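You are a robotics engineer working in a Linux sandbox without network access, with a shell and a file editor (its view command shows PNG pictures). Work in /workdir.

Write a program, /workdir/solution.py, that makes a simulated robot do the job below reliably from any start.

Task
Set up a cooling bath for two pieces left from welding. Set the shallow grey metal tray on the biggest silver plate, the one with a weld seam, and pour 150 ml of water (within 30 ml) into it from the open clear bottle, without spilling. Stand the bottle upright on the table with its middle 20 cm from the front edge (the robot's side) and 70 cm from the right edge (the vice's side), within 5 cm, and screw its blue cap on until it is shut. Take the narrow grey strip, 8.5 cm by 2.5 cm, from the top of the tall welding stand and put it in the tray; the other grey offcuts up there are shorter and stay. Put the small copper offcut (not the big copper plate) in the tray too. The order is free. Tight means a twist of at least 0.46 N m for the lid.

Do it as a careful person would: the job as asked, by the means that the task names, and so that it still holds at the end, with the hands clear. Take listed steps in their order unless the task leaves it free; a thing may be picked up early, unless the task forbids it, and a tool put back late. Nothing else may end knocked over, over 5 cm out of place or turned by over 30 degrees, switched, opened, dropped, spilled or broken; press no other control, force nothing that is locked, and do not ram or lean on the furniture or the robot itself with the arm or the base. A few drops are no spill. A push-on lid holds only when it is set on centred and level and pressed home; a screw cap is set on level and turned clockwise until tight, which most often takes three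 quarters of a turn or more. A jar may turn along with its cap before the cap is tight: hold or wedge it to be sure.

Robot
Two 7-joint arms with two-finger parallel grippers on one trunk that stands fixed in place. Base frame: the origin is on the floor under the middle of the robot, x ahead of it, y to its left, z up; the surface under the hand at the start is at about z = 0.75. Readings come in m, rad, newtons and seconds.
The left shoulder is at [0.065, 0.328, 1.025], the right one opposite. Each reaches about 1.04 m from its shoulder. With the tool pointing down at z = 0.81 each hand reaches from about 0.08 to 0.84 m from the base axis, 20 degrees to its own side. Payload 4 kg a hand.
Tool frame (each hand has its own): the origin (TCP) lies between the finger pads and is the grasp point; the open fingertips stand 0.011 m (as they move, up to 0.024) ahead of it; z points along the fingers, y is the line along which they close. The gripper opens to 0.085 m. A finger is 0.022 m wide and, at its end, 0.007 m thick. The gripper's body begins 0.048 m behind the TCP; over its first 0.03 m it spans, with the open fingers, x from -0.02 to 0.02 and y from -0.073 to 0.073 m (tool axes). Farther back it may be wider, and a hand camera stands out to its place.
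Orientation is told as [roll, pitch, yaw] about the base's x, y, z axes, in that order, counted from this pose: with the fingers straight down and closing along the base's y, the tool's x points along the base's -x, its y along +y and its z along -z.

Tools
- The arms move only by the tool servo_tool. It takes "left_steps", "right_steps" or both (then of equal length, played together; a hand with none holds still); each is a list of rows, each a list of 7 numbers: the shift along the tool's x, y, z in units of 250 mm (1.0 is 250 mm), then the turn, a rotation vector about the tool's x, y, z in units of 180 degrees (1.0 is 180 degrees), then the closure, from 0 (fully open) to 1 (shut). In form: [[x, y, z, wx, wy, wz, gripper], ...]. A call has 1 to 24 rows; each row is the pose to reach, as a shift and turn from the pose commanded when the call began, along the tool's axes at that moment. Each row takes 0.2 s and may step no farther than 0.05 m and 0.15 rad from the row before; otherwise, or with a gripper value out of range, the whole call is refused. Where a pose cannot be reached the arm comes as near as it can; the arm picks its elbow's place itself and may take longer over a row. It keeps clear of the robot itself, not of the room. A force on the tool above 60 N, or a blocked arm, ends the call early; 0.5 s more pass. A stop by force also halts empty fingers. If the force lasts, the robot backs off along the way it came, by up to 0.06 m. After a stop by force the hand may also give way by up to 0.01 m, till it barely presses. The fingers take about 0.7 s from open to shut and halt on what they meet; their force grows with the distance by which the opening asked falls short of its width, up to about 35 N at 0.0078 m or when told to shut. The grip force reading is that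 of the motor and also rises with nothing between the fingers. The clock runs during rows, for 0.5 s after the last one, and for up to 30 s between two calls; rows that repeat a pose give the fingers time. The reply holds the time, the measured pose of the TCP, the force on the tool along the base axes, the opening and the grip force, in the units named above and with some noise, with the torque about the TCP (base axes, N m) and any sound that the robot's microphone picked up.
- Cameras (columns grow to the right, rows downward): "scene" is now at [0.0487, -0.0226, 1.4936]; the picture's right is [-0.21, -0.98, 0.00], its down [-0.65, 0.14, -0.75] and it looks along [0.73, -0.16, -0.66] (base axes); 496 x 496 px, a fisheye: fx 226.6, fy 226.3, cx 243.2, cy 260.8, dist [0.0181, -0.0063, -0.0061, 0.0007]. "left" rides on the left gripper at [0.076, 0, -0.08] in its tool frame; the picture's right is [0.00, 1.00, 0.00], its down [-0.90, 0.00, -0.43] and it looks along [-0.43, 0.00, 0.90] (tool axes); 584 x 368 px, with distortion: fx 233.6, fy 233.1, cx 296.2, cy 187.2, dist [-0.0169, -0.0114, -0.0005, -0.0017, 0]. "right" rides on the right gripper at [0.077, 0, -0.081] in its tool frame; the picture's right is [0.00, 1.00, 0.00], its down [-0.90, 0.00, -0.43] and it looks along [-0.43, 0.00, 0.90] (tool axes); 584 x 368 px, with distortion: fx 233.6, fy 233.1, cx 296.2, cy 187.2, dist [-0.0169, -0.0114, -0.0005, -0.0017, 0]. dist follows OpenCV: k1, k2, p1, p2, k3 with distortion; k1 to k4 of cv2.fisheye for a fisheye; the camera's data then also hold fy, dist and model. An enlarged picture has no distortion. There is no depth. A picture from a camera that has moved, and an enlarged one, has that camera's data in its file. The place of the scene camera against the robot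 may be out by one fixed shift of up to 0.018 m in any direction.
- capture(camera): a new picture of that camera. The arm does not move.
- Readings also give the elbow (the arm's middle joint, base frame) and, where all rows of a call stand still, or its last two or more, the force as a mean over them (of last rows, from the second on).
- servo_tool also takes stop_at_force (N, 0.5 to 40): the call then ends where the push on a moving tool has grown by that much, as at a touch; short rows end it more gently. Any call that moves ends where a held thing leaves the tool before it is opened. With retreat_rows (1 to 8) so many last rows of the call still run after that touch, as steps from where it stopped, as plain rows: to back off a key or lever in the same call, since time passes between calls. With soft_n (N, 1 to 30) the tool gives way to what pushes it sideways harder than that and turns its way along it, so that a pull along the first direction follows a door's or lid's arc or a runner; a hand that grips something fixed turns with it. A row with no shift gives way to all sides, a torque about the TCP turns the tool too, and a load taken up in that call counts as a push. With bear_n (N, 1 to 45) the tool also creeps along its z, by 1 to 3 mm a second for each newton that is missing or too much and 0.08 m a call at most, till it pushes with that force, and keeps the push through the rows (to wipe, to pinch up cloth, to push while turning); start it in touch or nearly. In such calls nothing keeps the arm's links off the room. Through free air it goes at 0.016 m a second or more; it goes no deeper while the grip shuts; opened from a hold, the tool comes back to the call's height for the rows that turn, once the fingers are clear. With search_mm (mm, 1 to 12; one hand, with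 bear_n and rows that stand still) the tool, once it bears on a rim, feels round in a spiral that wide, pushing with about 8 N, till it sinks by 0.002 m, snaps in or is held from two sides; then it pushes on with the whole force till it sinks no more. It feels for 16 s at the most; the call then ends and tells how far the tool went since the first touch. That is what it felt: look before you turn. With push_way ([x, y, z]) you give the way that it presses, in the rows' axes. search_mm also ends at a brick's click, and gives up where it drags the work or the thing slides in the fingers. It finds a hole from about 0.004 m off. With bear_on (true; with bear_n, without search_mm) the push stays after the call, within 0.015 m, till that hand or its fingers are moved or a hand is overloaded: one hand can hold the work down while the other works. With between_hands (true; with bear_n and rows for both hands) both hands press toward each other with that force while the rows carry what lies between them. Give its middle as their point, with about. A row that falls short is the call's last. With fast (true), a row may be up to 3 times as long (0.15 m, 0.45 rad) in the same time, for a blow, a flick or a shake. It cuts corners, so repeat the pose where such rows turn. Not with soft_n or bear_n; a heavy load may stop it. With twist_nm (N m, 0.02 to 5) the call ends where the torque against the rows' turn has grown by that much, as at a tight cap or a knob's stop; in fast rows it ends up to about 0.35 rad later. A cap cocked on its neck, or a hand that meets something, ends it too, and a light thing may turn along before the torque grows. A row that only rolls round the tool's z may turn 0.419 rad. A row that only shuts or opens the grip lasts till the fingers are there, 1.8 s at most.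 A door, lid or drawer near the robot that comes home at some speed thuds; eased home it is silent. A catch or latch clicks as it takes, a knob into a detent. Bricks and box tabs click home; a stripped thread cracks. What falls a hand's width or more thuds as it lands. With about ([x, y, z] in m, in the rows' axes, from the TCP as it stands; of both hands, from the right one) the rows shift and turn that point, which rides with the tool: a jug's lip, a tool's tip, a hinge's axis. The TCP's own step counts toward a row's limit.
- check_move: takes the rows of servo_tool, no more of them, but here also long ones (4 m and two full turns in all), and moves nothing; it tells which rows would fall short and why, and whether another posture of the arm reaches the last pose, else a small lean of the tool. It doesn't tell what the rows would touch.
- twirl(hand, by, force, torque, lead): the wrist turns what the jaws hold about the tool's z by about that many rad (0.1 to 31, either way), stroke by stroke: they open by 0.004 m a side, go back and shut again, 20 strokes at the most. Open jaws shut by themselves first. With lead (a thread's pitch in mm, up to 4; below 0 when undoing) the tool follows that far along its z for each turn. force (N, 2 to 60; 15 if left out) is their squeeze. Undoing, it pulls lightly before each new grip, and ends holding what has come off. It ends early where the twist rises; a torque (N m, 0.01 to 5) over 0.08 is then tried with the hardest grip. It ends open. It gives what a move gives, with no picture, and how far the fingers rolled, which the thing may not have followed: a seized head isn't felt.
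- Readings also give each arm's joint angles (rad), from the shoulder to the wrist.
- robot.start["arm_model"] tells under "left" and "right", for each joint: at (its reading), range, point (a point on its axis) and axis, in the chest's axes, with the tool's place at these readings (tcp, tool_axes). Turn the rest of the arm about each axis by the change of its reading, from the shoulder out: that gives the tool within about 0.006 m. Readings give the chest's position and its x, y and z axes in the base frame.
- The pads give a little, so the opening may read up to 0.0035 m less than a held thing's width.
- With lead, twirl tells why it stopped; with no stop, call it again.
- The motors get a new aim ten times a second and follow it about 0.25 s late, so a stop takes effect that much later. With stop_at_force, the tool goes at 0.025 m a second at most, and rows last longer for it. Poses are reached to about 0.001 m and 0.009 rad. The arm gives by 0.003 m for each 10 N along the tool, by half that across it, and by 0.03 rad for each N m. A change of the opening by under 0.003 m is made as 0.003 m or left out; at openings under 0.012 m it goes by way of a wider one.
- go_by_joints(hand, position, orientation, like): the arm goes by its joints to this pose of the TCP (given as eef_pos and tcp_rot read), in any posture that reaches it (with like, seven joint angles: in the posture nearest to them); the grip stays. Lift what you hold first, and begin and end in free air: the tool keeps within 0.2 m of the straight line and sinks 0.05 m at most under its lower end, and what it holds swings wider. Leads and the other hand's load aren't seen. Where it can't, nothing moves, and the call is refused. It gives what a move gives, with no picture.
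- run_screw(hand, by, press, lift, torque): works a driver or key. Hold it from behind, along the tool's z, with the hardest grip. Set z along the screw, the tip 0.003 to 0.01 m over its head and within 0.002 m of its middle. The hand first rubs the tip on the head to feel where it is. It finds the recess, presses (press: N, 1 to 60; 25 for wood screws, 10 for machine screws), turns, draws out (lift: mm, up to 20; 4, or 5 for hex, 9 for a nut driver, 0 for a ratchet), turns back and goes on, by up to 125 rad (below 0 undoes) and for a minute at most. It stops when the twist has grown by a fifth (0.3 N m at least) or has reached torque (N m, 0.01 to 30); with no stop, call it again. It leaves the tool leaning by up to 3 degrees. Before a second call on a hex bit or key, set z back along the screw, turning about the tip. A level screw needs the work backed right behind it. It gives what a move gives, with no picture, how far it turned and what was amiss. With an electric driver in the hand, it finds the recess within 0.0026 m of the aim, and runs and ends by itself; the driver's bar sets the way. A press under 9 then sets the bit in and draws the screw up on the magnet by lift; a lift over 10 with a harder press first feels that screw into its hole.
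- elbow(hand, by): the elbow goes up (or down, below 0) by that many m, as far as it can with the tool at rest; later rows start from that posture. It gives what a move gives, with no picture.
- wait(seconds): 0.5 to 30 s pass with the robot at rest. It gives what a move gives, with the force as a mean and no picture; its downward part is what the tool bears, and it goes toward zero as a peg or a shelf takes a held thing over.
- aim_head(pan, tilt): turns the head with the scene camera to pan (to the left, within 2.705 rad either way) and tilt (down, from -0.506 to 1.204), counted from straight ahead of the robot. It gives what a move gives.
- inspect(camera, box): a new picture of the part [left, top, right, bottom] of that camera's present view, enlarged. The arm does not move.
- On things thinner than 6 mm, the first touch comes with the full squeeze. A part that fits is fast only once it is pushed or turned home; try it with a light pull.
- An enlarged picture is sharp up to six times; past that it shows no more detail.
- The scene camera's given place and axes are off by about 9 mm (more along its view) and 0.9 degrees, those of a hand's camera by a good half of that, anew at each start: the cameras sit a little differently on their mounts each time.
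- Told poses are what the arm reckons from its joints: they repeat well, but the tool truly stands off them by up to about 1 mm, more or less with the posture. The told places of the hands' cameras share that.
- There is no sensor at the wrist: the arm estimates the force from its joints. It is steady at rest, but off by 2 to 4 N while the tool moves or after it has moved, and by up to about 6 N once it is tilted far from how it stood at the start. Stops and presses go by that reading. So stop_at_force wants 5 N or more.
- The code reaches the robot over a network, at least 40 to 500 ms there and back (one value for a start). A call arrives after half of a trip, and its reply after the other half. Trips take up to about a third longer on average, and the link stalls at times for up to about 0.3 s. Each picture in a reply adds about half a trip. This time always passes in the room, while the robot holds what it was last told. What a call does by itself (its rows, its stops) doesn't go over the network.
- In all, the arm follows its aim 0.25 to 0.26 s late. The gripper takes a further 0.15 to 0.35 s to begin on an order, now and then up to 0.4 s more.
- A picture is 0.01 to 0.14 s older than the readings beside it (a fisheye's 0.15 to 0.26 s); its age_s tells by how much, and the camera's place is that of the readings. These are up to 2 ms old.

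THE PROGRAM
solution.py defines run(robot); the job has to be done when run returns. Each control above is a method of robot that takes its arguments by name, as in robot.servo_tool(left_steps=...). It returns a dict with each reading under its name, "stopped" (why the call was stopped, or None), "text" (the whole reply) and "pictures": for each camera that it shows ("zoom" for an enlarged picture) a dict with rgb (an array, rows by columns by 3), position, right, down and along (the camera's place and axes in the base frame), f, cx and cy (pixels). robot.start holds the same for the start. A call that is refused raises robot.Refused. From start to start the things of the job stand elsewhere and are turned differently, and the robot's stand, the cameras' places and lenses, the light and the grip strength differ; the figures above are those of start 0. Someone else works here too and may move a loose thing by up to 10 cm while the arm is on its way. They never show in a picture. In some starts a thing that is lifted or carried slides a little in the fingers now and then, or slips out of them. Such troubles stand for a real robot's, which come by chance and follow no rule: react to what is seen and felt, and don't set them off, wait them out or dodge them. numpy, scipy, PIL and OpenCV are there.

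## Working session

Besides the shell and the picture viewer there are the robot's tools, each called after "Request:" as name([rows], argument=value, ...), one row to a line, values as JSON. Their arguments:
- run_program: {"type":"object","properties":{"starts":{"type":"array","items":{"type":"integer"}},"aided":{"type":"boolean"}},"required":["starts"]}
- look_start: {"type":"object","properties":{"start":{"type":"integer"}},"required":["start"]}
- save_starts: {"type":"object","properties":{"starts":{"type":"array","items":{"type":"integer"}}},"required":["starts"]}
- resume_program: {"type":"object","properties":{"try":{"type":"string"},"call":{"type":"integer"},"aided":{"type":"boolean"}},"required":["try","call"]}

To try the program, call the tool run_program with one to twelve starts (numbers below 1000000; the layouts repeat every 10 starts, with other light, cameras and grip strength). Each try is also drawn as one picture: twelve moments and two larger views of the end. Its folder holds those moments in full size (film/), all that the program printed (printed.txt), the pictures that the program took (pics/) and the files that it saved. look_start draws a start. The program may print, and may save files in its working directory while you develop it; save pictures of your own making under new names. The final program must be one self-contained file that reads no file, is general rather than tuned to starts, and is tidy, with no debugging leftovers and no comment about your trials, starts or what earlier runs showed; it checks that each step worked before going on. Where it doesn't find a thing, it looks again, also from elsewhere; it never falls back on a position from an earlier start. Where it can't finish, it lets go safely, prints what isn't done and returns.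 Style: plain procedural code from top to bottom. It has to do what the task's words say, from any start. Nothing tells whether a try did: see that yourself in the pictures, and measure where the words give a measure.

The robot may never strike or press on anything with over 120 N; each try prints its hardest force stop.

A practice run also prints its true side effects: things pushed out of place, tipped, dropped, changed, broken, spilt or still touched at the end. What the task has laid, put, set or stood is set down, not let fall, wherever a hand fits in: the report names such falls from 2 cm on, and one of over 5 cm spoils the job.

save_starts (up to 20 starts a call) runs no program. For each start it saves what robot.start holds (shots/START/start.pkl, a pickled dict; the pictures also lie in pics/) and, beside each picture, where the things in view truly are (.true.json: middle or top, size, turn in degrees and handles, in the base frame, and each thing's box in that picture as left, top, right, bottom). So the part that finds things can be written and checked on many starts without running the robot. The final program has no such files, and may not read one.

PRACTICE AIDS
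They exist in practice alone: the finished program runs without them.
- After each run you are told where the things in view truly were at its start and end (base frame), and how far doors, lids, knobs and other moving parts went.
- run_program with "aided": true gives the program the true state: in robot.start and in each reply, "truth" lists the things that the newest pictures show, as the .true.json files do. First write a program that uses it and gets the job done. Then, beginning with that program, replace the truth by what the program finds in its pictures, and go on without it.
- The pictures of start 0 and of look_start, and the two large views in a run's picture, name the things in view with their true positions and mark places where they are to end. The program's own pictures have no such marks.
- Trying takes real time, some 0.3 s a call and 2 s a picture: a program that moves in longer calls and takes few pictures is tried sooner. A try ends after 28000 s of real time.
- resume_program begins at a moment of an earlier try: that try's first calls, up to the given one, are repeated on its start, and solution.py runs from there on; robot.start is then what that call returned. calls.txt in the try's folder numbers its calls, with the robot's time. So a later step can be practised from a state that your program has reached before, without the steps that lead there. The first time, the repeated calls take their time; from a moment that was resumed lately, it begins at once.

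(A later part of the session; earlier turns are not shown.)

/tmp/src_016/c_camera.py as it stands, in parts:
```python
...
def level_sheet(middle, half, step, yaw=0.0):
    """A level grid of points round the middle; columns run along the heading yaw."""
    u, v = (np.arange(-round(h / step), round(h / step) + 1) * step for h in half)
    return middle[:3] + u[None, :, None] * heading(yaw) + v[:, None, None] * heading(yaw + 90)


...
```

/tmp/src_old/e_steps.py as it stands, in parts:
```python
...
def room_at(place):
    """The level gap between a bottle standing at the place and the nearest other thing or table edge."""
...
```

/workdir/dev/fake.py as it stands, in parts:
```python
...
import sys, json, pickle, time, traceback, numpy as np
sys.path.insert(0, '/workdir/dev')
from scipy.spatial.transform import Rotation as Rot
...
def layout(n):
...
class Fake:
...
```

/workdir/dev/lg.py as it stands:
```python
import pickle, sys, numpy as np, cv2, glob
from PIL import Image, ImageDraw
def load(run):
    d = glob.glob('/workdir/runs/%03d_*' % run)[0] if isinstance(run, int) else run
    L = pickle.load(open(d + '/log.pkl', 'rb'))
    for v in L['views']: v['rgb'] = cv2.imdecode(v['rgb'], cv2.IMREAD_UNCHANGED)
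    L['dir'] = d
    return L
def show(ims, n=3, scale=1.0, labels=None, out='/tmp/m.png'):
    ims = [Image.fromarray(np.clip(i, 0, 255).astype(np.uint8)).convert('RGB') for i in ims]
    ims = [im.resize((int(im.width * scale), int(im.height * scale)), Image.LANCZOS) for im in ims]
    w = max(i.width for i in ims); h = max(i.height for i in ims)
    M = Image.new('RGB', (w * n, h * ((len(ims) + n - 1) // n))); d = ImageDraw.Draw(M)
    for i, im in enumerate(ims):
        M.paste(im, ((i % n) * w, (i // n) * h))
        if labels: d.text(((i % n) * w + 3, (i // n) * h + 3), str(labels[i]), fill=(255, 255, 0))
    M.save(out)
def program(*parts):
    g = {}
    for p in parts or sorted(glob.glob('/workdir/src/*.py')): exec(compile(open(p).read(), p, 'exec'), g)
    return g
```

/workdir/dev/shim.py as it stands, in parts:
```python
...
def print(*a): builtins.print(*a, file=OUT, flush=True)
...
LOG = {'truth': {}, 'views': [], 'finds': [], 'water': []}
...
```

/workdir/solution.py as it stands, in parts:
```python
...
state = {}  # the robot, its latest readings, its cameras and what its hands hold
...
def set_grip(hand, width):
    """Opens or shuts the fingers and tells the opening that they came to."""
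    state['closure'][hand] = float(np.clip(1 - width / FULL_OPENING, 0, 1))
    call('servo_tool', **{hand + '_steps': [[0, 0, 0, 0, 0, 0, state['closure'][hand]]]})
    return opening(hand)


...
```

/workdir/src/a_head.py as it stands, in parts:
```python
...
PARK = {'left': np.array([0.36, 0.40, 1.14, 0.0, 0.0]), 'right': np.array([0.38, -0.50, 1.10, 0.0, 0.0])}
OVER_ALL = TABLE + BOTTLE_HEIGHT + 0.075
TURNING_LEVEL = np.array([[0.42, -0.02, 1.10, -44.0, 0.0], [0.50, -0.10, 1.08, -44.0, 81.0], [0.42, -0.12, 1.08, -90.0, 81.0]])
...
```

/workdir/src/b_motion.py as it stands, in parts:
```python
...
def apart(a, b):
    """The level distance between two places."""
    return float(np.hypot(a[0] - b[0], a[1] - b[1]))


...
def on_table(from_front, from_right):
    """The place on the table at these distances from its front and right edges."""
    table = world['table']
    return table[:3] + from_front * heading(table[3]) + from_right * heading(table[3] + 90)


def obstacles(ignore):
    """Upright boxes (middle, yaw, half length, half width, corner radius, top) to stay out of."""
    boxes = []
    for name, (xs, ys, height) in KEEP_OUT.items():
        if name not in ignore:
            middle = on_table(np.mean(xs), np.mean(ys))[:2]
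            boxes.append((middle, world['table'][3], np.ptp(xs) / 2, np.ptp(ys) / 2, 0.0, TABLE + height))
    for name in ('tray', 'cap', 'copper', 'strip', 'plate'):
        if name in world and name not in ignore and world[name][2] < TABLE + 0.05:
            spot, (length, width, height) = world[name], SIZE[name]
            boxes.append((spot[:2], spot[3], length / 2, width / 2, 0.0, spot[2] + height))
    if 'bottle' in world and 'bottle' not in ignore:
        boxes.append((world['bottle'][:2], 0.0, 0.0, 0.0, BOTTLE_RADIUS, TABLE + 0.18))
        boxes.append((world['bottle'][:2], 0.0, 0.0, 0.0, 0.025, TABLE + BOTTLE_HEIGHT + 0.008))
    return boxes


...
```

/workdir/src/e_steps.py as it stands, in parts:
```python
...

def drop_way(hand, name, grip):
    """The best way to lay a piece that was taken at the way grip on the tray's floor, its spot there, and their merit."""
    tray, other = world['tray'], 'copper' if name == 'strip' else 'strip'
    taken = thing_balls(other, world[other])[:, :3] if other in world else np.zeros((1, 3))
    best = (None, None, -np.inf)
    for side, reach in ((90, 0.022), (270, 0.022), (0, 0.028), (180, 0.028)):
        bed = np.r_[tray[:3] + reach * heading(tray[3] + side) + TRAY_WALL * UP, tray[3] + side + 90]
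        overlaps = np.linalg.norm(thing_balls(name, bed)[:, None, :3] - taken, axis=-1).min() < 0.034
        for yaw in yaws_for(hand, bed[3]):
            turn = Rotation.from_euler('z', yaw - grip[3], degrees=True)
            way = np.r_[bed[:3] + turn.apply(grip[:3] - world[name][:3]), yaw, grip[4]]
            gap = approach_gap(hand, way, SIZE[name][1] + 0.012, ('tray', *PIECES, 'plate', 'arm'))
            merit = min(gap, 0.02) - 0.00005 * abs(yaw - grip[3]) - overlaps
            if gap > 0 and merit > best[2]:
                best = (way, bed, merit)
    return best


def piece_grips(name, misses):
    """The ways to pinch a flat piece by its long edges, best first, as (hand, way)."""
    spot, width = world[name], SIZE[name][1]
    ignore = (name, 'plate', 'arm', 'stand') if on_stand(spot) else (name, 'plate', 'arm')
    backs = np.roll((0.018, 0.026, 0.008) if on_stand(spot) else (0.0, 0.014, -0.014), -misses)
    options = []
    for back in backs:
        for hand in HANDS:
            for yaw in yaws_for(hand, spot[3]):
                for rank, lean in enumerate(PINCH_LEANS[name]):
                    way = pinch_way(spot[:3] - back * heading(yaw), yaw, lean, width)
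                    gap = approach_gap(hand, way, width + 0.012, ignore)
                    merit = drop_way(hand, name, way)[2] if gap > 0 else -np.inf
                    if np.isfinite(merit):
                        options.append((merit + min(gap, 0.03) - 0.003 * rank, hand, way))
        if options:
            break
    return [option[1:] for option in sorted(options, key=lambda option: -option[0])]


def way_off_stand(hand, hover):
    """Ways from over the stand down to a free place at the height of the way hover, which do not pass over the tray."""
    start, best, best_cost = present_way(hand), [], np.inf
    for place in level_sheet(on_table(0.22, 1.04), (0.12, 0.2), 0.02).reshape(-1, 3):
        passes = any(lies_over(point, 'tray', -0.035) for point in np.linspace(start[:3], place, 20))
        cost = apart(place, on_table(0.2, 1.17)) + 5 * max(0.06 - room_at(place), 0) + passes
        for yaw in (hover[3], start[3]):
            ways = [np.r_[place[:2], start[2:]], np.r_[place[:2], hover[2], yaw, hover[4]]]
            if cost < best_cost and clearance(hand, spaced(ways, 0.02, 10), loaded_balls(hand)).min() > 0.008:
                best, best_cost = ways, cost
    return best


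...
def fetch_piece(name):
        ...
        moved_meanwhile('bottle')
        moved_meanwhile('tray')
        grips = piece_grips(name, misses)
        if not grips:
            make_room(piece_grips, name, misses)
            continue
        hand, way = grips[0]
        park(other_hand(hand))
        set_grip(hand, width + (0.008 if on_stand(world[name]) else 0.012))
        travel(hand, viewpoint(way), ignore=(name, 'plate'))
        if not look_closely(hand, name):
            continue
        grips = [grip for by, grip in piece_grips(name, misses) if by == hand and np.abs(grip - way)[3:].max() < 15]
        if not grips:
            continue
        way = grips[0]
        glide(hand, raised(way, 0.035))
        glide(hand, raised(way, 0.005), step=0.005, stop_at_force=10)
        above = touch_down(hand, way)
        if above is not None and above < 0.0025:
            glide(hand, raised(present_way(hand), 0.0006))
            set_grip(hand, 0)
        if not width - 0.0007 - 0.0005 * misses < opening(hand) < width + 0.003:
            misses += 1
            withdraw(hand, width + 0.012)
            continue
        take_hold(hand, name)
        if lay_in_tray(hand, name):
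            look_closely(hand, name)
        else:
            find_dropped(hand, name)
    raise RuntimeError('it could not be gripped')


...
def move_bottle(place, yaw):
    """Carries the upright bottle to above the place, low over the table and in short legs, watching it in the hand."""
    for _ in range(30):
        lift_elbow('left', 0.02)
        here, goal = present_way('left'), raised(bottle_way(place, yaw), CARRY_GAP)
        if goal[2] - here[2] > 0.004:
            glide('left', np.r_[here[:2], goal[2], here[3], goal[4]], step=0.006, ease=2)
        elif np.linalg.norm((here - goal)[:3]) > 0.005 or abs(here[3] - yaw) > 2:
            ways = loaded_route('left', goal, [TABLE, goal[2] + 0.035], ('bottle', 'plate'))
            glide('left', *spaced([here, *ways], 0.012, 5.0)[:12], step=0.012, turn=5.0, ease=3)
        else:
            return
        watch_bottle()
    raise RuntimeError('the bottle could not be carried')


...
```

```bash
cd /workdir && cat > dev/voff.py <<'E'
import sys; sys.path.insert(0,'/workdir/dev')
from fake import *
import cv2
ims=[]
for n in range(10):
    g=program(); T=layout(n); W=g['world']; W.update({k:v.copy() for k,v in T.items()}); S=g['state']; robot=Fake(g,n,T,False)
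    S.update({'robot':robot,'now':dict(robot.start),'closure':{h:0. for h in g['HANDS']},'held':{h:None for h in g['HANDS']},'load':{h:np.zeros((0,4)) for h in g['HANDS']}})
    g['glide']('right',g['PARK']['right'])
    h,w=g['piece_grips']('strip',0)[0]
    g['set_grip'](h,.034); g['glide'](h,g['raised'](w,.1),w); g['set_grip'](h,0); g['take_hold'](h,'strip'); g['glide'](h,g['raised'](w,.05))
    drop,bed,_=g['drop_way'](h,'strip',w); hover=g['raised'](drop,.039)
    ways=g['way_off_stand'](h,hover)
    if ways: g['glide'](h,*ways)
    route=g['loaded_route'](h,hover,[hover[2],g['OVER_ALL']],('strip','copper','plate','tray'))
    c=T['table']; print(n,np.round(T['tray']-c,2)[:2],[np.round(x-np.r_[c[:3],0,0],2).tolist() for x in ways[-1:]],'room %.3f'%g['room_at'](ways[0][:3]),'top %.2f'%max(r[2] for r in route),len(route),np.round(hover[3:]))
    im=np.full((260,340,3),255,np.uint8); P=lambda p:(int((1.45-(p[1]-c[1]))*400),int((.62-(p[0]-c[0]))*400))
    for m,yaw,a,b,r,top in g['obstacles'](()):
        m=np.r_[m,0]; H=g['heading']
        if r: cv2.circle(im,P(m),int(r*400),(0,0,255),1)
        else: cv2.polylines(im,[np.array([P(m+s*a*H(yaw)+t*b*H(yaw+90)) for s,t in((1,1),(1,-1),(-1,-1),(-1,1))])],True,(0,0,0))
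    for x,y in((.4,1.035),(.4,.965),(.4,.895)): cv2.rectangle(im,P(c+[x-.05,y-.025,0,0]),P(c+[x+.05,y+.025,0,0]),(150,150,150))
    cv2.line(im,P(c+[0,0,0,0]),P(c+[0,1.5,0,0]),(0,0,0))
    cv2.polylines(im,[np.array([P(x) for x in [w,*ways]])],False,(255,0,0),2); cv2.polylines(im,[np.array([P(x) for x in [ways[-1],*route]])],False,(0,160,0),2)
    cv2.putText(im,str(n),(5,15),0,.5,(0,0,0)); ims.append(im)
from lg import show; show(ims,4)
E
export OMP_NUM_THREADS=1; python dev/voff.py
```

```text
0 [0.17 0.91] [[0.2, 1.16, 0.07, 27.0, 30.0]] room 0.120 top 0.82 4 [27. 30.]
1 [0.08 0.98] [[0.2, 1.16, 0.07, 64.0, 30.0]] room 0.120 top 0.82 3 [64. 30.]
2 [0.17 1.12] [[0.32, 1.1, 0.07, 0.0, 30.0]] room 0.067 top 0.82 3 [-88.  30.]
3 [0.08 1.16] [[0.22, 1.2, 0.07, 105.0, 30.0]] room 0.061 top 0.82 4 [105.  30.]
4 [0.07 1.03] [[0.2, 1.16, 0.07, 52.0, 30.0]] room 0.102 top 0.82 3 [52. 30.]
5 [0.09 1.03] [[0.2, 1.16, 0.07, 62.0, 30.0]] room 0.101 top 0.82 3 [62. 30.]
6 [0.22 1.13] [[0.34, 0.98, 0.07, -73.0, 30.0]] room 0.115 top 0.82 4 [-73.  30.]
7 [0.14 1.15] [[0.26, 1.22, 0.07, 0.0, 30.0]] room 0.055 top 0.82 4 [59. 30.]
8 [0.12 1.03] [[0.22, 1.16, 0.07, 36.0, 30.0]] room 0.097 top 0.82 4 [36. 30.]
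9 [0.09 1.07] [[0.2, 1.16, 0.07, 43.0, 30.0]] room 0.074 top 0.82 3 [43. 30.]
```

View /tmp/m.png

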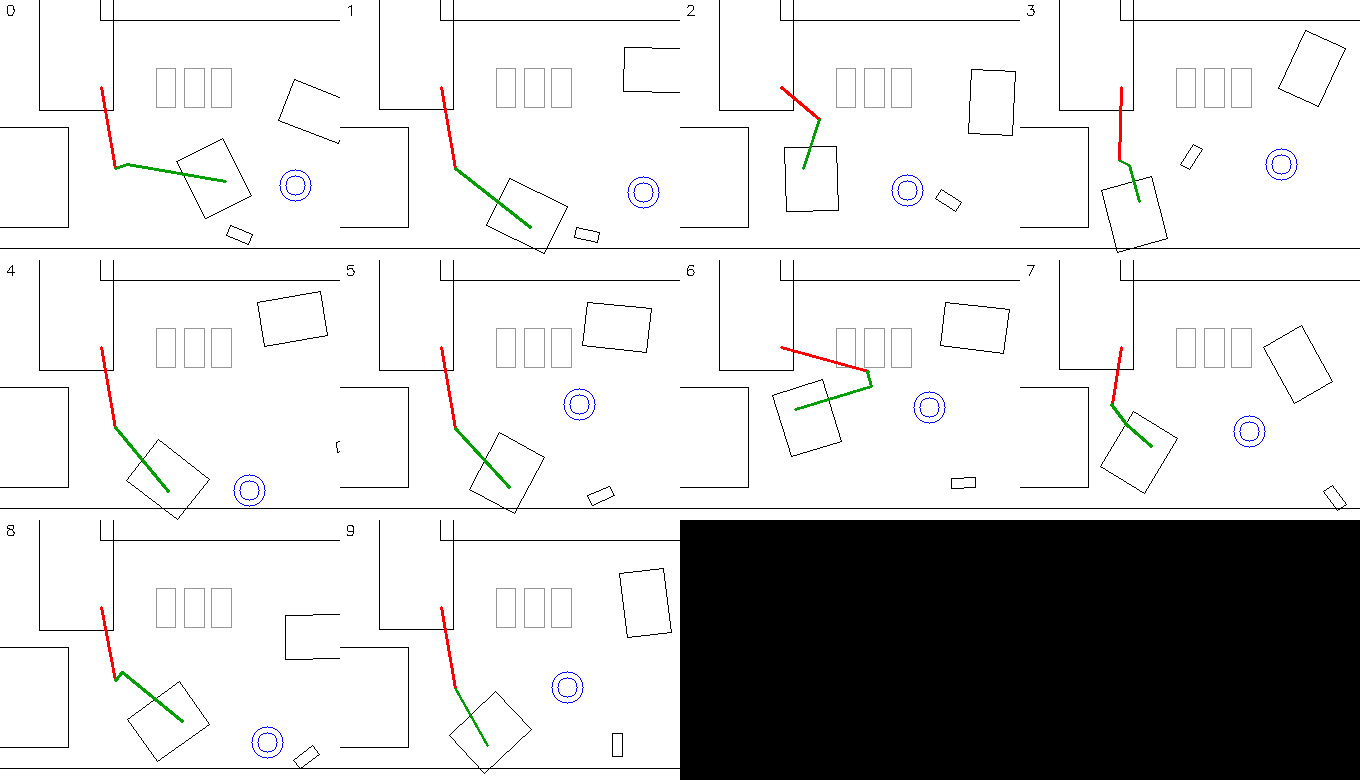

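```bash
cd /workdir && python - <<'E'
s=open('src/e_steps.py').read()
s=s.replace("level_sheet(on_table(0.22, 1.04), (0.12, 0.2), 0.02)","level_sheet(on_table(0.26, 1.04), (0.12, 0.16), 0.02)")
s=s.replace("cost = apart(place, on_table(0.2, 1.17)) + 5 * max(0.06 - room_at(place), 0) + passes","cost = apart(place, on_table(0.28, 1.07)) + 3 * max(0.07 - room_at(place), 0) + passes")
s=s.replace('''    """Ways from over the stand down to a free place at the height of the way hover, which do not pass over the tray."""''','''    """Ways from over the stand down to the height of the way hover, over open table where a slipped piece is within reach."""''')
s=s.replace("if above is not None and above < 0.0025:","if above is not None and above < 0.0025 + 0.0005 * misses:")
open('src/e_steps.py','w').write(s)
E
export OMP_NUM_THREADS=1; python dev/voff.py
```

```text
0 [0.17 0.91] [[0.28, 1.08, 0.07, 27.0, 30.0]] room 0.096 top 0.82 3 [27. 30.]
1 [0.08 0.98] [[0.28, 1.08, 0.07, 64.0, 30.0]] room 0.107 top 0.82 3 [64. 30.]
2 [0.17 1.12] [[0.32, 1.08, 0.07, 0.0, 30.0]] room 0.066 top 0.82 3 [-88.  30.]
3 [0.08 1.16] [[0.3, 1.08, 0.07, 105.0, 30.0]] room 0.075 top 0.82 4 [105.  30.]
4 [0.07 1.03] [[0.28, 1.08, 0.07, 52.0, 30.0]] room 0.107 top 0.82 3 [52. 30.]
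5 [0.09 1.03] [[0.28, 1.08, 0.07, 62.0, 30.0]] room 0.096 top 0.82 3 [62. 30.]
6 [0.22 1.13] [[0.36, 1.02, 0.07, 0.0, 30.0]] room 0.084 top 0.82 4 [-73.  30.]
7 [0.14 1.15] [[0.28, 1.08, 0.07, 59.0, 30.0]] room 0.078 top 0.82 3 [59. 30.]
8 [0.12 1.03] [[0.28, 1.08, 0.07, 36.0, 30.0]] room 0.098 top 0.82 3 [36. 30.]
9 [0.09 1.07] [[0.28, 1.08, 0.07, 43.0, 30.0]] room 0.091 top 0.82 3 [43. 30.]
```

View /tmp/m.png

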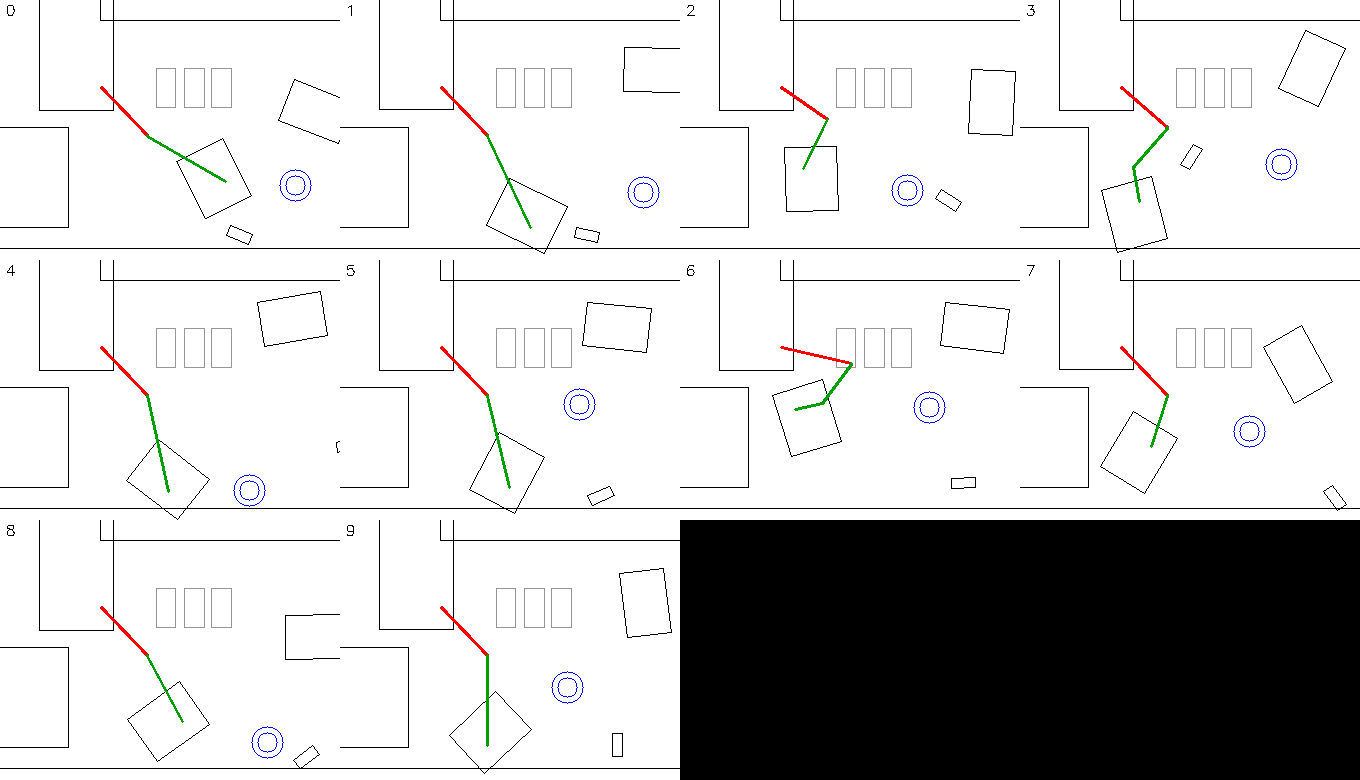

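```bash
cd /workdir && cat > dev/test_drop.py <<'E'


_follow = follow
DROP = {}
def follow(hand, poses, **options):
    if state['held'][hand] == 'strip' and not DROP.get('done') and len(poses) > 15:
        k = DROP['rng'].integers(2, len(poses) - 6); DROP['done'] = True
        builtins.print('drop at row', k, 'of', len(poses), np.round(poses[k][0] - on_table(0, 0), 2))
        _follow(hand, poses[:k - 1]) if k > 2 else None
        state['closure'][hand] = 0.62
        _follow(hand, poses[k - 1:k + 3]); set_grip(hand, 0)
        return 'dropped'
    return _follow(hand, poses, **options)
_fetch = fetch_piece
def fetch_piece(name):
    if name == 'copper': raise SystemExit
    _fetch(name); builtins.print('fetched', np.round(LOG['truth']['strip']['centre'], 3), state['now']['clock'])
_run2 = run
def run(robot):
    DROP.clear(); DROP['rng'] = np.random.default_rng(int(robot.start['pictures']['scene']['rgb'].sum()))
    try: _run2(robot)
    except SystemExit: pass
E
cat src/*.py dev/shim.py dev/test_drop.py > solution.py
```

```text
(no output)
```

Request:
run_program(starts=[50,51,52,53,54,55,56,57,58,59], aided=true)

```text
start 50: the program ran to its end; ended at 191 s after 101 calls; force stops 0; side effects: none; picture: runs/024_start50/film.png
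truly, at the start (base frame, m): sample tray middle [0.374, 0.015, 0.765], turned -153.0 degrees; welded sample plate middle [0.542, -0.24, 0.753], turned -111.0 degrees; water bottle middle [0.356, -0.188, 0.859], turned 102.0 degrees; welding table middle [0.947, -0.126, 0.375], turned -90.0 degrees; run-off strip middle [0.622, 0.297, 1.161], turned -90.0 degrees; copper offcut middle [0.233, -0.048, 0.752], turned -21.0 degrees; stainless shim middle [0.617, 0.375, 1.161], turned -76.0 degrees; air valve middle [0.44, 0.441, 0.814], turned to 0.0 degrees (shut 0.0, open 90.0); steel offcut middle [0.715, 0.307, 1.162], turned -86.0 degrees; lid middle [0.42, -0.32, 0.758], turned -90.0 degrees; jig lever middle [0.33, 0.551, 0.819], turned to 0.0 degrees (shut 0.0, open 90.0); steel offcut middle [0.775, 0.314, 1.161], turned -88.0 degrees; scouring pad middle [0.56, -0.39, 0.761]
truly, at the end (base frame, m): sample tray middle [0.374, 0.015, 0.765], turned -153.0 degrees; welded sample plate middle [0.542, -0.24, 0.753], turned -111.0 degrees; water bottle middle [0.356, -0.188, 0.859], turned 102.0 degrees; welding table middle [0.947, -0.126, 0.375], turned -90.0 degrees; run-off strip middle [0.363, 0.035, 0.755], turned 118.0 degrees; copper offcut middle [0.233, -0.048, 0.752], turned -21.0 degrees; 3 mm test coupon middle [0.6, -0.005, 0.751], turned -88.0 degrees; 3 mm test coupon middle [0.6, 0.065, 0.751], turned -93.0 degrees; 3 mm test coupon middle [0.6, 0.135, 0.751], turned -89.0 degrees; lid middle [0.42, -0.32, 0.758], turned -90.0 degrees; marker pen middle [0.54, -0.57, 0.759], turned -75.0 degrees; 1.5 mm test coupon middle [0.715, -0.005, 0.751], turned -91.0 degrees; 1.5 mm test coupon middle [0.715, 0.065, 0.751], turned -87.0 degrees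; scouring pad middle [0.56, -0.39, 0.761]; 1.5 mm test coupon middle [0.715, 0.135, 0.751], turned -92.0 degrees; steel block middle [0.66, -0.39, 0.775], turned -85.0 degrees
truly, parts that move: air valve turns from 0 (shut) to 90 (open) degrees: 0 at the start, 0 to 0 on the way, 0 at the end; jig lever turns from 0 (shut) to 90 (open) degrees: 0 at the start, 0 to 0 on the way, 0 at the end; vice screw handle turns from 0 (shut) to 2448 (open) degrees: 0 at the start, 0 to 0 on the way, 0 at the end; vice jaw slides from 0 (shut) to 34 (open) mm: 0 at the start, 0 to 0 on the way, 0 at the end
drop at row 25 of 33 [0.28 1.08 0.17]
fetched [0.363 0.035 0.755] 190.8

start 51: the program ran to its end; ended at 189 s after 77 calls; force stops 0; side effects: none; picture: runs/024_start51/film.png
truly, at the start (base frame, m): sample tray middle [0.331, 0.083, 0.765], turned 64.0 degrees; welded sample plate middle [0.695, -0.24, 0.753], turned 89.0 degrees; water bottle middle [0.39, -0.207, 0.859], turned -127.0 degrees; welding table middle [0.997, -0.126, 0.375], turned -90.0 degrees; run-off strip middle [0.672, 0.297, 1.161], turned -90.0 degrees; copper offcut middle [0.282, -0.067, 0.752], turned -12.0 degrees; stainless shim middle [0.667, 0.375, 1.161], turned -76.0 degrees; air valve middle [0.49, 0.441, 0.814], turned to 0.0 degrees (shut 0.0, open 90.0); jig lever middle [0.38, 0.551, 0.819], turned to 0.0 degrees (shut 0.0, open 90.0); lid middle [0.47, -0.32, 0.758], turned -90.0 degrees; steel offcut middle [0.765, 0.307, 1.162], turned -86.0 degrees; scouring pad middle [0.61, -0.39, 0.761]
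truly, at the end (base frame, m): sample tray middle [0.331, 0.083, 0.765], turned 64.0 degrees; welded sample plate middle [0.695, -0.24, 0.753], turned 89.0 degrees; water bottle middle [0.39, -0.207, 0.859], turned -127.0 degrees; welding table middle [0.997, -0.126, 0.375], turned -90.0 degrees; run-off strip middle [0.343, 0.109, 0.755], turned -116.0 degrees; copper offcut middle [0.282, -0.067, 0.752], turned -12.0 degrees; 3 mm test coupon middle [0.65, 0.135, 0.751], turned -89.0 degrees; 3 mm test coupon middle [0.65, 0.065, 0.751], turned -93.0 degrees; stainless shim middle [0.667, 0.375, 1.161], turned -76.0 degrees; 3 mm test coupon middle [0.65, -0.005, 0.751], turned -88.0 degrees; air valve middle [0.49, 0.441, 0.814], turned to 0.0 degrees (shut 0.0, open 90.0); jig lever middle [0.38, 0.551, 0.819], turned to 0.0 degrees (shut 0.0, open 90.0); steel offcut middle [0.765, 0.307, 1.162], turned -86.0 degrees; 1.5 mm test coupon middle [0.765, 0.135, 0.751], turned -92.0 degrees; 1.5 mm test coupon middle [0.765, 0.065, 0.751], turned -87.0 degrees; 1.5 mm test coupon middle [0.765, -0.005, 0.751], turned -91.0 degrees
truly, parts that move: air valve turns from 0 (shut) to 90 (open) degrees: 0 at the start, 0 to 0 on the way, 0 at the end; jig lever turns from 0 (shut) to 90 (open) degrees: 0 at the start, 0 to 0 on the way, 0 at the end; vice screw handle turns from 0 (shut) to 2448 (open) degrees: 0 at the start, 0 to 0 on the way, 0 at the end; vice jaw slides from 0 (shut) to 34 (open) mm: 0 at the start, 0 to 0 on the way, 0 at the end
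drop at row 18 of 33 [0.28 1.08 0.31]
fetched [0.343 0.109 0.755] 187.6

start 52: the program ran to its end; ended at 152 s after 60 calls; force stops 0; side effects: run off strip was dropped, not set down; run-off strip was let fall 43 cm into its place; picture: runs/024_start52/film.png
truly, at the start (base frame, m): sample tray middle [0.373, 0.271, 0.765], turned 2.0 degrees; welded sample plate middle [0.564, -0.179, 0.753], turned -3.0 degrees; water bottle middle [0.344, 0.033, 0.859], turned 4.0 degrees; welding table middle [0.947, -0.076, 0.375], turned -90.0 degrees; run-off strip middle [0.622, 0.347, 1.161], turned -90.0 degrees; copper offcut middle [0.319, -0.071, 0.752], turned -34.0 degrees; stainless shim middle [0.617, 0.425, 1.161], turned -76.0 degrees; steel offcut middle [0.715, 0.357, 1.162], turned -86.0 degrees; air valve middle [0.44, 0.491, 0.814], turned to 0.0 degrees (shut 0.0, open 90.0); lid middle [0.42, -0.27, 0.758], turned -90.0 degrees; steel offcut middle [0.775, 0.364, 1.161], turned -88.0 degrees; jig lever middle [0.33, 0.601, 0.819], turned to 0.0 degrees (shut 0.0, open 90.0); scouring pad middle [0.56, -0.34, 0.761]; marker pen middle [0.54, -0.52, 0.759], turned -75.0 degrees
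truly, at the end (base frame, m): sample tray middle [0.373, 0.271, 0.765], turned 2.0 degrees; welded sample plate middle [0.564, -0.179, 0.753], turned -3.0 degrees; water bottle middle [0.344, 0.033, 0.859], turned 4.0 degrees; welding table middle [0.947, -0.076, 0.375], turned -90.0 degrees; run-off strip middle [0.488, 0.231, 0.767], turned -89.0 degrees; copper offcut middle [0.319, -0.071, 0.752], turned -34.0 degrees; stainless shim middle [0.617, 0.425, 1.161], turned -76.0 degrees; air valve middle [0.44, 0.491, 0.814], turned to 0.0 degrees (shut 0.0, open 90.0); steel offcut middle [0.715, 0.357, 1.162], turned -86.0 degrees; marker pen middle [0.54, -0.52, 0.759], turned -75.0 degrees; jig lever middle [0.33, 0.601, 0.819], turned to 0.0 degrees (shut 0.0, open 90.0); lid middle [0.42, -0.27, 0.758], turned -90.0 degrees; scouring pad middle [0.56, -0.34, 0.761]; steel offcut middle [0.775, 0.364, 1.161], turned -88.0 degrees; vice screw handle middle [0.534, -0.779, 0.816], turned to 0.0 degrees (shut 0.0, open 2448.0); vice jaw middle [0.603, -0.76, 0.822], slid to 0.0 (shut 0.0, open 0.034)
truly, parts that move: air valve turns from 0 (shut) to 90 (open) degrees: 0 at the start, 0 to 0 on the way, 0 at the end; jig lever turns from 0 (shut) to 90 (open) degrees: 0 at the start, 0 to 0 on the way, 0 at the end; vice screw handle turns from 0 (shut) to 2448 (open) degrees: 0 at the start, 0 to 0 on the way, 0 at the end; vice jaw slides from 0 (shut) to 34 (open) mm: 0 at the start, 0 to 0 on the way, 0 at the end
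drop at row 7 of 31 [0.33 1.09 0.49]
TROUBLE RuntimeError: there is no room for the hand

start 53: the program ran to its end; ended at 163 s after 83 calls; force stops 0; side effects: none; picture: runs/024_start53/film.png
truly, at the start (base frame, m): sample tray middle [0.284, 0.214, 0.765], turned -165.0 degrees; welded sample plate middle [0.649, -0.229, 0.753], turned 155.0 degrees; water bottle middle [0.408, -0.153, 0.859], turned 16.0 degrees; welding table middle [0.947, -0.176, 0.375], turned -90.0 degrees; run-off strip middle [0.622, 0.247, 1.161], turned -90.0 degrees; copper offcut middle [0.428, 0.072, 0.752], turned 59.0 degrees; stainless shim middle [0.617, 0.325, 1.161], turned -76.0 degrees; air valve middle [0.44, 0.391, 0.814], turned to 0.0 degrees (shut 0.0, open 90.0); steel offcut middle [0.715, 0.257, 1.162], turned -86.0 degrees; jig lever middle [0.33, 0.501, 0.819], turned to 0.0 degrees (shut 0.0, open 90.0); lid middle [0.42, -0.37, 0.758], turned -90.0 degrees; steel offcut middle [0.775, 0.264, 1.161], turned -88.0 degrees; scouring pad middle [0.56, -0.44, 0.761]
truly, at the end (base frame, m): sample tray middle [0.284, 0.214, 0.765], turned -165.0 degrees; welded sample plate middle [0.649, -0.229, 0.753], turned 155.0 degrees; water bottle middle [0.408, -0.153, 0.859], turned 16.0 degrees; welding table middle [0.947, -0.176, 0.375], turned -90.0 degrees; run-off strip middle [0.298, 0.218, 0.755], turned -165.0 degrees; copper offcut middle [0.428, 0.072, 0.752], turned 59.0 degrees; stainless shim middle [0.617, 0.325, 1.161], turned -76.0 degrees; air valve middle [0.44, 0.391, 0.814], turned to 0.0 degrees (shut 0.0, open 90.0); jig lever middle [0.33, 0.501, 0.819], turned to 0.0 degrees (shut 0.0, open 90.0); lid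 middle [0.42, -0.37, 0.758], turned -90.0 degrees; steel offcut middle [0.715, 0.257, 1.162], turned -86.0 degrees; scouring pad middle [0.56, -0.44, 0.761]; marker pen middle [0.54, -0.62, 0.759], turned -75.0 degrees; steel block middle [0.66, -0.44, 0.775], turned -85.0 degrees; steel offcut middle [0.775, 0.264, 1.161], turned -88.0 degrees
truly, parts that move: air valve turns from 0 (shut) to 90 (open) degrees: 0 at the start, 0 to 0 on the way, 0 at the end; jig lever turns from 0 (shut) to 90 (open) degrees: 0 at the start, 0 to 0 on the way, 0 at the end; vice screw handle turns from 0 (shut) to 2448 (open) degrees: 0 at the start, 0 to 0 on the way, 0 at the end; vice jaw slides from 0 (shut) to 34 (open) mm: 0 at the start, 0 to 0 on the way, 0 at the end
drop at row 24 of 32 [0.3  1.08 0.18]
fetched [0.298 0.218 0.755] 163.0

start 54: the program ran to its end; ended at 153 s after 76 calls; force stops 0; side effects: none; picture: runs/024_start54/film.png
truly, at the start (base frame, m): sample tray middle [0.271, 0.131, 0.765], turned 52.0 degrees; welded sample plate middle [0.673, -0.181, 0.753], turned 100.0 degrees; water bottle middle [0.243, -0.073, 0.859], turned 21.0 degrees; welding table middle [0.947, -0.126, 0.375], turned -90.0 degrees; run-off strip middle [0.622, 0.297, 1.161], turned -90.0 degrees; copper offcut middle [0.357, -0.322, 0.752], turned 9.0 degrees; stainless shim middle [0.617, 0.375, 1.161], turned -76.0 degrees; air valve middle [0.44, 0.441, 0.814], turned to 0.0 degrees (shut 0.0, open 90.0); steel offcut middle [0.715, 0.307, 1.162], turned -86.0 degrees; lid middle [0.42, -0.32, 0.758], turned -90.0 degrees; jig lever middle [0.33, 0.551, 0.819], turned to 0.0 degrees (shut 0.0, open 90.0); steel offcut middle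 [0.775, 0.314, 1.161], turned -88.0 degrees; scouring pad middle [0.56, -0.39, 0.761]
truly, at the end (base frame, m): sample tray middle [0.271, 0.131, 0.765], turned 52.0 degrees; welded sample plate middle [0.673, -0.181, 0.753], turned 100.0 degrees; water bottle middle [0.243, -0.073, 0.859], turned 21.0 degrees; welding table middle [0.947, -0.126, 0.375], turned -90.0 degrees; run-off strip middle [0.253, 0.143, 0.755], turned -38.0 degrees; copper offcut middle [0.357, -0.322, 0.752], turned 9.0 degrees; air valve middle [0.44, 0.441, 0.814], turned to 0.0 degrees (shut 0.0, open 90.0); 3 mm test coupon middle [0.6, 0.135, 0.751], turned -89.0 degrees; 3 mm test coupon middle [0.6, 0.065, 0.751], turned -93.0 degrees; marker pen middle [0.54, -0.57, 0.759], turned -75.0 degrees; lid middle [0.42, -0.32, 0.758], turned -90.0 degrees; 3 mm test coupon middle [0.6, -0.005, 0.751], turned -88.0 degrees; jig lever middle [0.33, 0.551, 0.819], turned to 0.0 degrees (shut 0.0, open 90.0); scouring pad middle [0.56, -0.39, 0.761]; steel block middle [0.66, -0.39, 0.775], turned -85.0 degrees
truly, parts that move: air valve turns from 0 (shut) to 90 (open) degrees: 0 at the start, 0 to 0 on the way, 0 at the end; jig lever turns from 0 (shut) to 90 (open) degrees: 0 at the start, 0 to 0 on the way, 0 at the end; vice screw handle turns from 0 (shut) to 2448 (open) degrees: 0 at the start, 0 to 0 on the way, 0 at the end; vice jaw slides from 0 (shut) to 34 (open) mm: 0 at the start, 0 to 0 on the way, 0 at the end
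drop at row 19 of 33 [0.28 1.08 0.29]
fetched [0.253 0.143 0.755] 153.1

start 55: the program ran to its end; ended at 158 s after 76 calls; force stops 0; side effects: none; picture: runs/024_start55/film.png
truly, at the start (base frame, m): sample tray middle [0.287, 0.083, 0.765], turned 152.0 degrees; welded sample plate middle [0.652, -0.192, 0.753], turned 84.0 degrees; water bottle middle [0.459, -0.098, 0.859], turned -99.0 degrees; welding table middle [0.947, -0.176, 0.375], turned -90.0 degrees; run-off strip middle [0.622, 0.247, 1.161], turned -90.0 degrees; copper offcut middle [0.231, -0.152, 0.752], turned 24.0 degrees; stainless shim middle [0.617, 0.325, 1.161], turned -76.0 degrees; air valve middle [0.44, 0.391, 0.814], turned to 0.0 degrees (shut 0.0, open 90.0); steel offcut middle [0.715, 0.257, 1.162], turned -86.0 degrees; jig lever middle [0.33, 0.501, 0.819], turned to 0.0 degrees (shut 0.0, open 90.0); lid middle [0.42, -0.37, 0.758], turned -90.0 degrees; steel offcut middle [0.775, 0.264, 1.161], turned -88.0 degrees; scouring pad middle [0.56, -0.44, 0.761]
truly, at the end (base frame, m): sample tray middle [0.287, 0.083, 0.765], turned 152.0 degrees; welded sample plate middle [0.652, -0.192, 0.753], turned 84.0 degrees; water bottle middle [0.459, -0.098, 0.859], turned -99.0 degrees; welding table middle [0.947, -0.176, 0.375], turned -90.0 degrees; run-off strip middle [0.263, 0.095, 0.755], turned -28.0 degrees; copper offcut middle [0.231, -0.152, 0.752], turned 24.0 degrees; air valve middle [0.44, 0.391, 0.814], turned to 0.0 degrees (shut 0.0, open 90.0); 3 mm test coupon middle [0.6, 0.085, 0.751], turned -89.0 degrees; 3 mm test coupon middle [0.6, 0.015, 0.751], turned -93.0 degrees; lid middle [0.42, -0.37, 0.758], turned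 -90.0 degrees; 3 mm test coupon middle [0.6, -0.055, 0.751], turned -88.0 degrees; scouring pad middle [0.56, -0.44, 0.761]; jig lever middle [0.33, 0.501, 0.819], turned to 0.0 degrees (shut 0.0, open 90.0); marker pen middle [0.54, -0.62, 0.759], turned -75.0 degrees; steel block middle [0.66, -0.44, 0.775], turned -85.0 degrees
truly, parts that move: air valve turns from 0 (shut) to 90 (open) degrees: 0 at the start, 0 to 0 on the way, 0 at the end; jig lever turns from 0 (shut) to 90 (open) degrees: 0 at the start, 0 to 0 on the way, 0 at the end; vice screw handle turns from 0 (shut) to 2448 (open) degrees: 0 at the start, 0 to 0 on the way, 0 at the end; vice jaw slides from 0 (shut) to 34 (open) mm: 0 at the start, 0 to 0 on the way, 0 at the end
drop at row 20 of 33 [0.28 1.08 0.27]
fetched [0.263 0.095 0.755] 157.3

start 56: the program ran to its end; ended at 161 s after 76 calls; force stops 0; side effects: none; picture: runs/024_start56/film.png
truly, at the start (base frame, m): sample tray middle [0.425, 0.283, 0.765], turned 17.0 degrees; welded sample plate middle [0.651, -0.136, 0.753], turned 83.0 degrees; water bottle middle [0.452, -0.023, 0.859], turned 168.0 degrees; welding table middle [0.947, -0.076, 0.375], turned -90.0 degrees; run-off strip middle [0.622, 0.347, 1.161], turned -90.0 degrees; copper offcut middle [0.263, -0.108, 0.752], turned -178.0 degrees; stainless shim middle [0.617, 0.425, 1.161], turned -76.0 degrees; steel offcut middle [0.715, 0.357, 1.162], turned -86.0 degrees; air valve middle [0.44, 0.491, 0.814], turned to 0.0 degrees (shut 0.0, open 90.0); lid middle [0.42, -0.27, 0.758], turned -90.0 degrees; steel offcut middle [0.775, 0.364, 1.161], turned -88.0 degrees; jig lever middle [0.33, 0.601, 0.819], turned to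 0.0 degrees (shut 0.0, open 90.0); scouring pad middle [0.56, -0.34, 0.761]; marker pen middle [0.54, -0.52, 0.759], turned -75.0 degrees
truly, at the end (base frame, m): sample tray middle [0.425, 0.283, 0.765], turned 17.0 degrees; welded sample plate middle [0.651, -0.136, 0.753], turned 83.0 degrees; water bottle middle [0.452, -0.023, 0.859], turned 168.0 degrees; welding table middle [0.947, -0.076, 0.375], turned -90.0 degrees; run-off strip middle [0.451, 0.29, 0.755], turned 17.0 degrees; copper offcut middle [0.263, -0.108, 0.752], turned -178.0 degrees; air valve middle [0.44, 0.491, 0.814], turned to 0.0 degrees (shut 0.0, open 90.0); 3 mm test coupon middle [0.6, 0.185, 0.751], turned -89.0 degrees; 3 mm test coupon middle [0.6, 0.115, 0.751], turned -93.0 degrees; jig lever middle [0.33, 0.601, 0.819], turned to 0.0 degrees (shut 0.0, open 90.0); 1.5 mm test coupon middle [0.715, 0.185, 0.751], turned -92.0 degrees; 3 mm test coupon middle [0.6, 0.045, 0.751], turned -88.0 degrees; 1.5 mm test coupon middle [0.715, 0.115, 0.751], turned -87.0 degrees; stainless shim middle [0.617, 0.425, 1.161], turned -76.0 degrees; marker pen middle [0.54, -0.52, 0.759], turned -75.0 degrees; 1.5 mm test coupon middle [0.715, 0.045, 0.751], turned -91.0 degrees
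truly, parts that move: air valve turns from 0 (shut) to 90 (open) degrees: 0 at the start, 0 to 0 on the way, 0 at the end; jig lever turns from 0 (shut) to 90 (open) degrees: 0 at the start, 0 to 0 on the way, 0 at the end; vice screw handle turns from 0 (shut) to 2448 (open) degrees: 0 at the start, 0 to 0 on the way, 0 at the end; vice jaw slides from 0 (shut) to 34 (open) mm: 0 at the start, 0 to 0 on the way, 0 at the end
drop at row 24 of 35 [0.34 1.   0.23]
fetched [0.451 0.29  0.755] 160.2

start 57: the program ran to its end; ended at 154 s after 77 calls; force stops 0; side effects: none; picture: runs/024_start57/film.png
truly, at the start (base frame, m): sample tray middle [0.39, 0.253, 0.765], turned -31.0 degrees; welded sample plate middle [0.609, -0.144, 0.753], turned 29.0 degrees; water bottle middle [0.442, -0.023, 0.859], turned -8.0 degrees; welding table middle [0.997, -0.126, 0.375], turned -90.0 degrees; run-off strip middle [0.672, 0.297, 1.161], turned -90.0 degrees; copper offcut middle [0.276, -0.237, 0.752], turned -54.0 degrees; stainless shim middle [0.667, 0.375, 1.161], turned -76.0 degrees; air valve middle [0.49, 0.441, 0.814], turned to 0.0 degrees (shut 0.0, open 90.0); jig lever middle [0.38, 0.551, 0.819], turned to 0.0 degrees (shut 0.0, open 90.0); lid middle [0.47, -0.32, 0.758], turned -90.0 degrees; steel offcut middle [0.765, 0.307, 1.162], turned -86.0 degrees; scouring pad middle [0.61, -0.39, 0.761]
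truly, at the end (base frame, m): sample tray middle [0.39, 0.253, 0.765], turned -31.0 degrees; welded sample plate middle [0.609, -0.144, 0.753], turned 29.0 degrees; water bottle middle [0.442, -0.023, 0.859], turned -8.0 degrees; welding table middle [0.997, -0.126, 0.375], turned -90.0 degrees; run-off strip middle [0.367, 0.269, 0.755], turned -32.0 degrees; copper offcut middle [0.276, -0.237, 0.752], turned -54.0 degrees; air valve middle [0.49, 0.441, 0.814], turned to 0.0 degrees (shut 0.0, open 90.0); jig lever middle [0.38, 0.551, 0.819], turned to 0.0 degrees (shut 0.0, open 90.0); 3 mm test coupon middle [0.65, 0.135, 0.751], turned -89.0 degrees; 3 mm test coupon middle [0.65, 0.065, 0.751], turned -93.0 degrees; lid middle [0.47, -0.32, 0.758], turned -90.0 degrees; 3 mm test coupon middle [0.65, -0.005, 0.751], turned -88.0 degrees; marker pen middle [0.59, -0.57, 0.759], turned -75.0 degrees; scouring pad middle [0.61, -0.39, 0.761]; 1.5 mm test coupon middle [0.765, 0.135, 0.751], turned -92.0 degrees
truly, parts that move: air valve turns from 0 (shut) to 90 (open) degrees: 0 at the start, 0 to 0 on the way, 0 at the end; jig lever turns from 0 (shut) to 90 (open) degrees: 0 at the start, 0 to 0 on the way, 0 at the end; vice screw handle turns from 0 (shut) to 2448 (open) degrees: 0 at the start, 0 to 0 on the way, 0 at the end; vice jaw slides from 0 (shut) to 34 (open) mm: 0 at the start, 0 to 0 on the way, 0 at the end
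drop at row 26 of 33 [0.28 1.08 0.15]
fetched [0.367 0.269 0.755] 153.8

start 58: the program ran to its end; ended at 219 s after 99 calls; force stops 0; side effects: none; picture: runs/024_start58/film.png
truly, at the start (base frame, m): sample tray middle [0.316, 0.179, 0.765], turned 126.0 degrees; welded sample plate middle [0.529, -0.193, 0.753], turned -89.0 degrees; water bottle middle [0.265, -0.069, 0.859], turned -24.0 degrees; welding table middle [0.947, -0.076, 0.375], turned -90.0 degrees; run-off strip middle [0.622, 0.347, 1.161], turned -90.0 degrees; copper offcut middle [0.227, -0.166, 0.752], turned -142.0 degrees; stainless shim middle [0.617, 0.425, 1.161], turned -76.0 degrees; steel offcut middle [0.715, 0.357, 1.162], turned -86.0 degrees; air valve middle [0.44, 0.491, 0.814], turned to 0.0 degrees (shut 0.0, open 90.0); lid middle [0.42, -0.27, 0.758], turned -90.0 degrees; steel offcut middle [0.775, 0.364, 1.161], turned -88.0 degrees; jig lever middle [0.33, 0.601, 0.819], turned to 0.0 degrees (shut 0.0, open 90.0); scouring pad middle [0.56, -0.34, 0.761]; marker pen middle [0.54, -0.52, 0.759], turned -75.0 degrees
truly, at the end (base frame, m): sample tray middle [0.316, 0.179, 0.765], turned 126.0 degrees; welded sample plate middle [0.529, -0.193, 0.753], turned -89.0 degrees; water bottle middle [0.265, -0.069, 0.859], turned -24.0 degrees; welding table middle [0.947, -0.076, 0.375], turned -90.0 degrees; run-off strip middle [0.298, 0.2, 0.755], turned -52.0 degrees; copper offcut middle [0.227, -0.166, 0.752], turned -142.0 degrees; 3 mm test coupon middle [0.6, 0.185, 0.751], turned -89.0 degrees; air valve middle [0.44, 0.491, 0.814], turned to 0.0 degrees (shut 0.0, open 90.0); 3 mm test coupon middle [0.6, 0.115,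 0.751], turned -93.0 degrees; 3 mm test coupon middle [0.6, 0.045, 0.751], turned -88.0 degrees; marker pen middle [0.54, -0.52, 0.759], turned -75.0 degrees; jig lever middle [0.33, 0.601, 0.819], turned to 0.0 degrees (shut 0.0, open 90.0); 1.5 mm test coupon middle [0.715, 0.185, 0.751], turned -92.0 degrees; lid middle [0.42, -0.27, 0.758], turned -90.0 degrees; scouring pad middle [0.56, -0.34, 0.761]; 1.5 mm test coupon middle [0.715, 0.115, 0.751], turned -87.0 degrees
truly, parts that move: air valve turns from 0 (shut) to 90 (open) degrees: 0 at the start, 0 to 0 on the way, 0 at the end; jig lever turns from 0 (shut) to 90 (open) degrees: 0 at the start, 0 to 0 on the way, 0 at the end; vice screw handle turns from 0 (shut) to 2448 (open) degrees: 0 at the start, 0 to 0 on the way, 0 at the end; vice jaw slides from 0 (shut) to 34 (open) mm: 0 at the start, 0 to 0 on the way, 0 at the end
drop at row 16 of 33 [0.28 1.08 0.35]
fetched [0.298 0.2   0.755] 218.3

start 59: the program ran to its end; ended at 188 s after 80 calls; force stops 0; side effects: none; picture: runs/024_start59/film.png
truly, at the start (base frame, m): sample tray middle [0.34, 0.175, 0.765], turned 133.0 degrees; welded sample plate middle [0.663, -0.213, 0.753], turned -173.0 degrees; water bottle middle [0.452, -0.018, 0.859], turned -56.0 degrees; welding table middle [0.997, -0.126, 0.375], turned -90.0 degrees; run-off strip middle [0.672, 0.297, 1.161], turned -90.0 degrees; copper offcut middle [0.308, -0.143, 0.752], turned -90.0 degrees; stainless shim middle [0.667, 0.375, 1.161], turned -76.0 degrees; air valve middle [0.49, 0.441, 0.814], turned to 0.0 degrees (shut 0.0, open 90.0); jig lever middle [0.38, 0.551, 0.819], turned to 0.0 degrees (shut 0.0, open 90.0);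 lid middle [0.47, -0.32, 0.758], turned -90.0 degrees; steel offcut middle [0.765, 0.307, 1.162], turned -86.0 degrees; scouring pad middle [0.61, -0.39, 0.761]
truly, at the end (base frame, m): sample tray middle [0.34, 0.175, 0.765], turned 133.0 degrees; welded sample plate middle [0.663, -0.213, 0.753], turned -173.0 degrees; water bottle middle [0.452, -0.018, 0.859], turned -56.0 degrees; welding table middle [0.997, -0.126, 0.375], turned -90.0 degrees; run-off strip middle [0.321, 0.194, 0.755], turned -47.0 degrees; copper offcut middle [0.308, -0.143, 0.752], turned -90.0 degrees; air valve middle [0.49, 0.441, 0.814], turned to 0.0 degrees (shut 0.0, open 90.0); 3 mm test coupon middle [0.65, 0.135, 0.751], turned -89.0 degrees; jig lever middle [0.38, 0.551, 0.819], turned to 0.0 degrees (shut 0.0, open 90.0); 3 mm test coupon middle [0.65, 0.065, 0.751], turned -93.0 degrees; lid middle [0.47, -0.32, 0.758], turned -90.0 degrees; 3 mm test coupon middle [0.65, -0.005, 0.751], turned -88.0 degrees; marker pen middle [0.59, -0.57, 0.759], turned -75.0 degrees; scouring pad middle [0.61, -0.39, 0.761]; 1.5 mm test coupon middle [0.765, 0.135, 0.751], turned -92.0 degrees
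truly, parts that move: air valve turns from 0 (shut) to 90 (open) degrees: 0 at the start, 0 to 0 on the way, 0 at the end; jig lever turns from 0 (shut) to 90 (open) degrees: 0 at the start, 0 to 0 on the way, 0 at the end; vice screw handle turns from 0 (shut) to 2448 (open) degrees: 0 at the start, 0 to 0 on the way, 0 at the end; vice jaw slides from 0 (shut) to 34 (open) mm: 0 at the start, 0 to 0 on the way, 0 at the end
drop at row 21 of 33 [0.28 1.06 0.26]
fetched [0.321 0.194 0.755] 186.7
```

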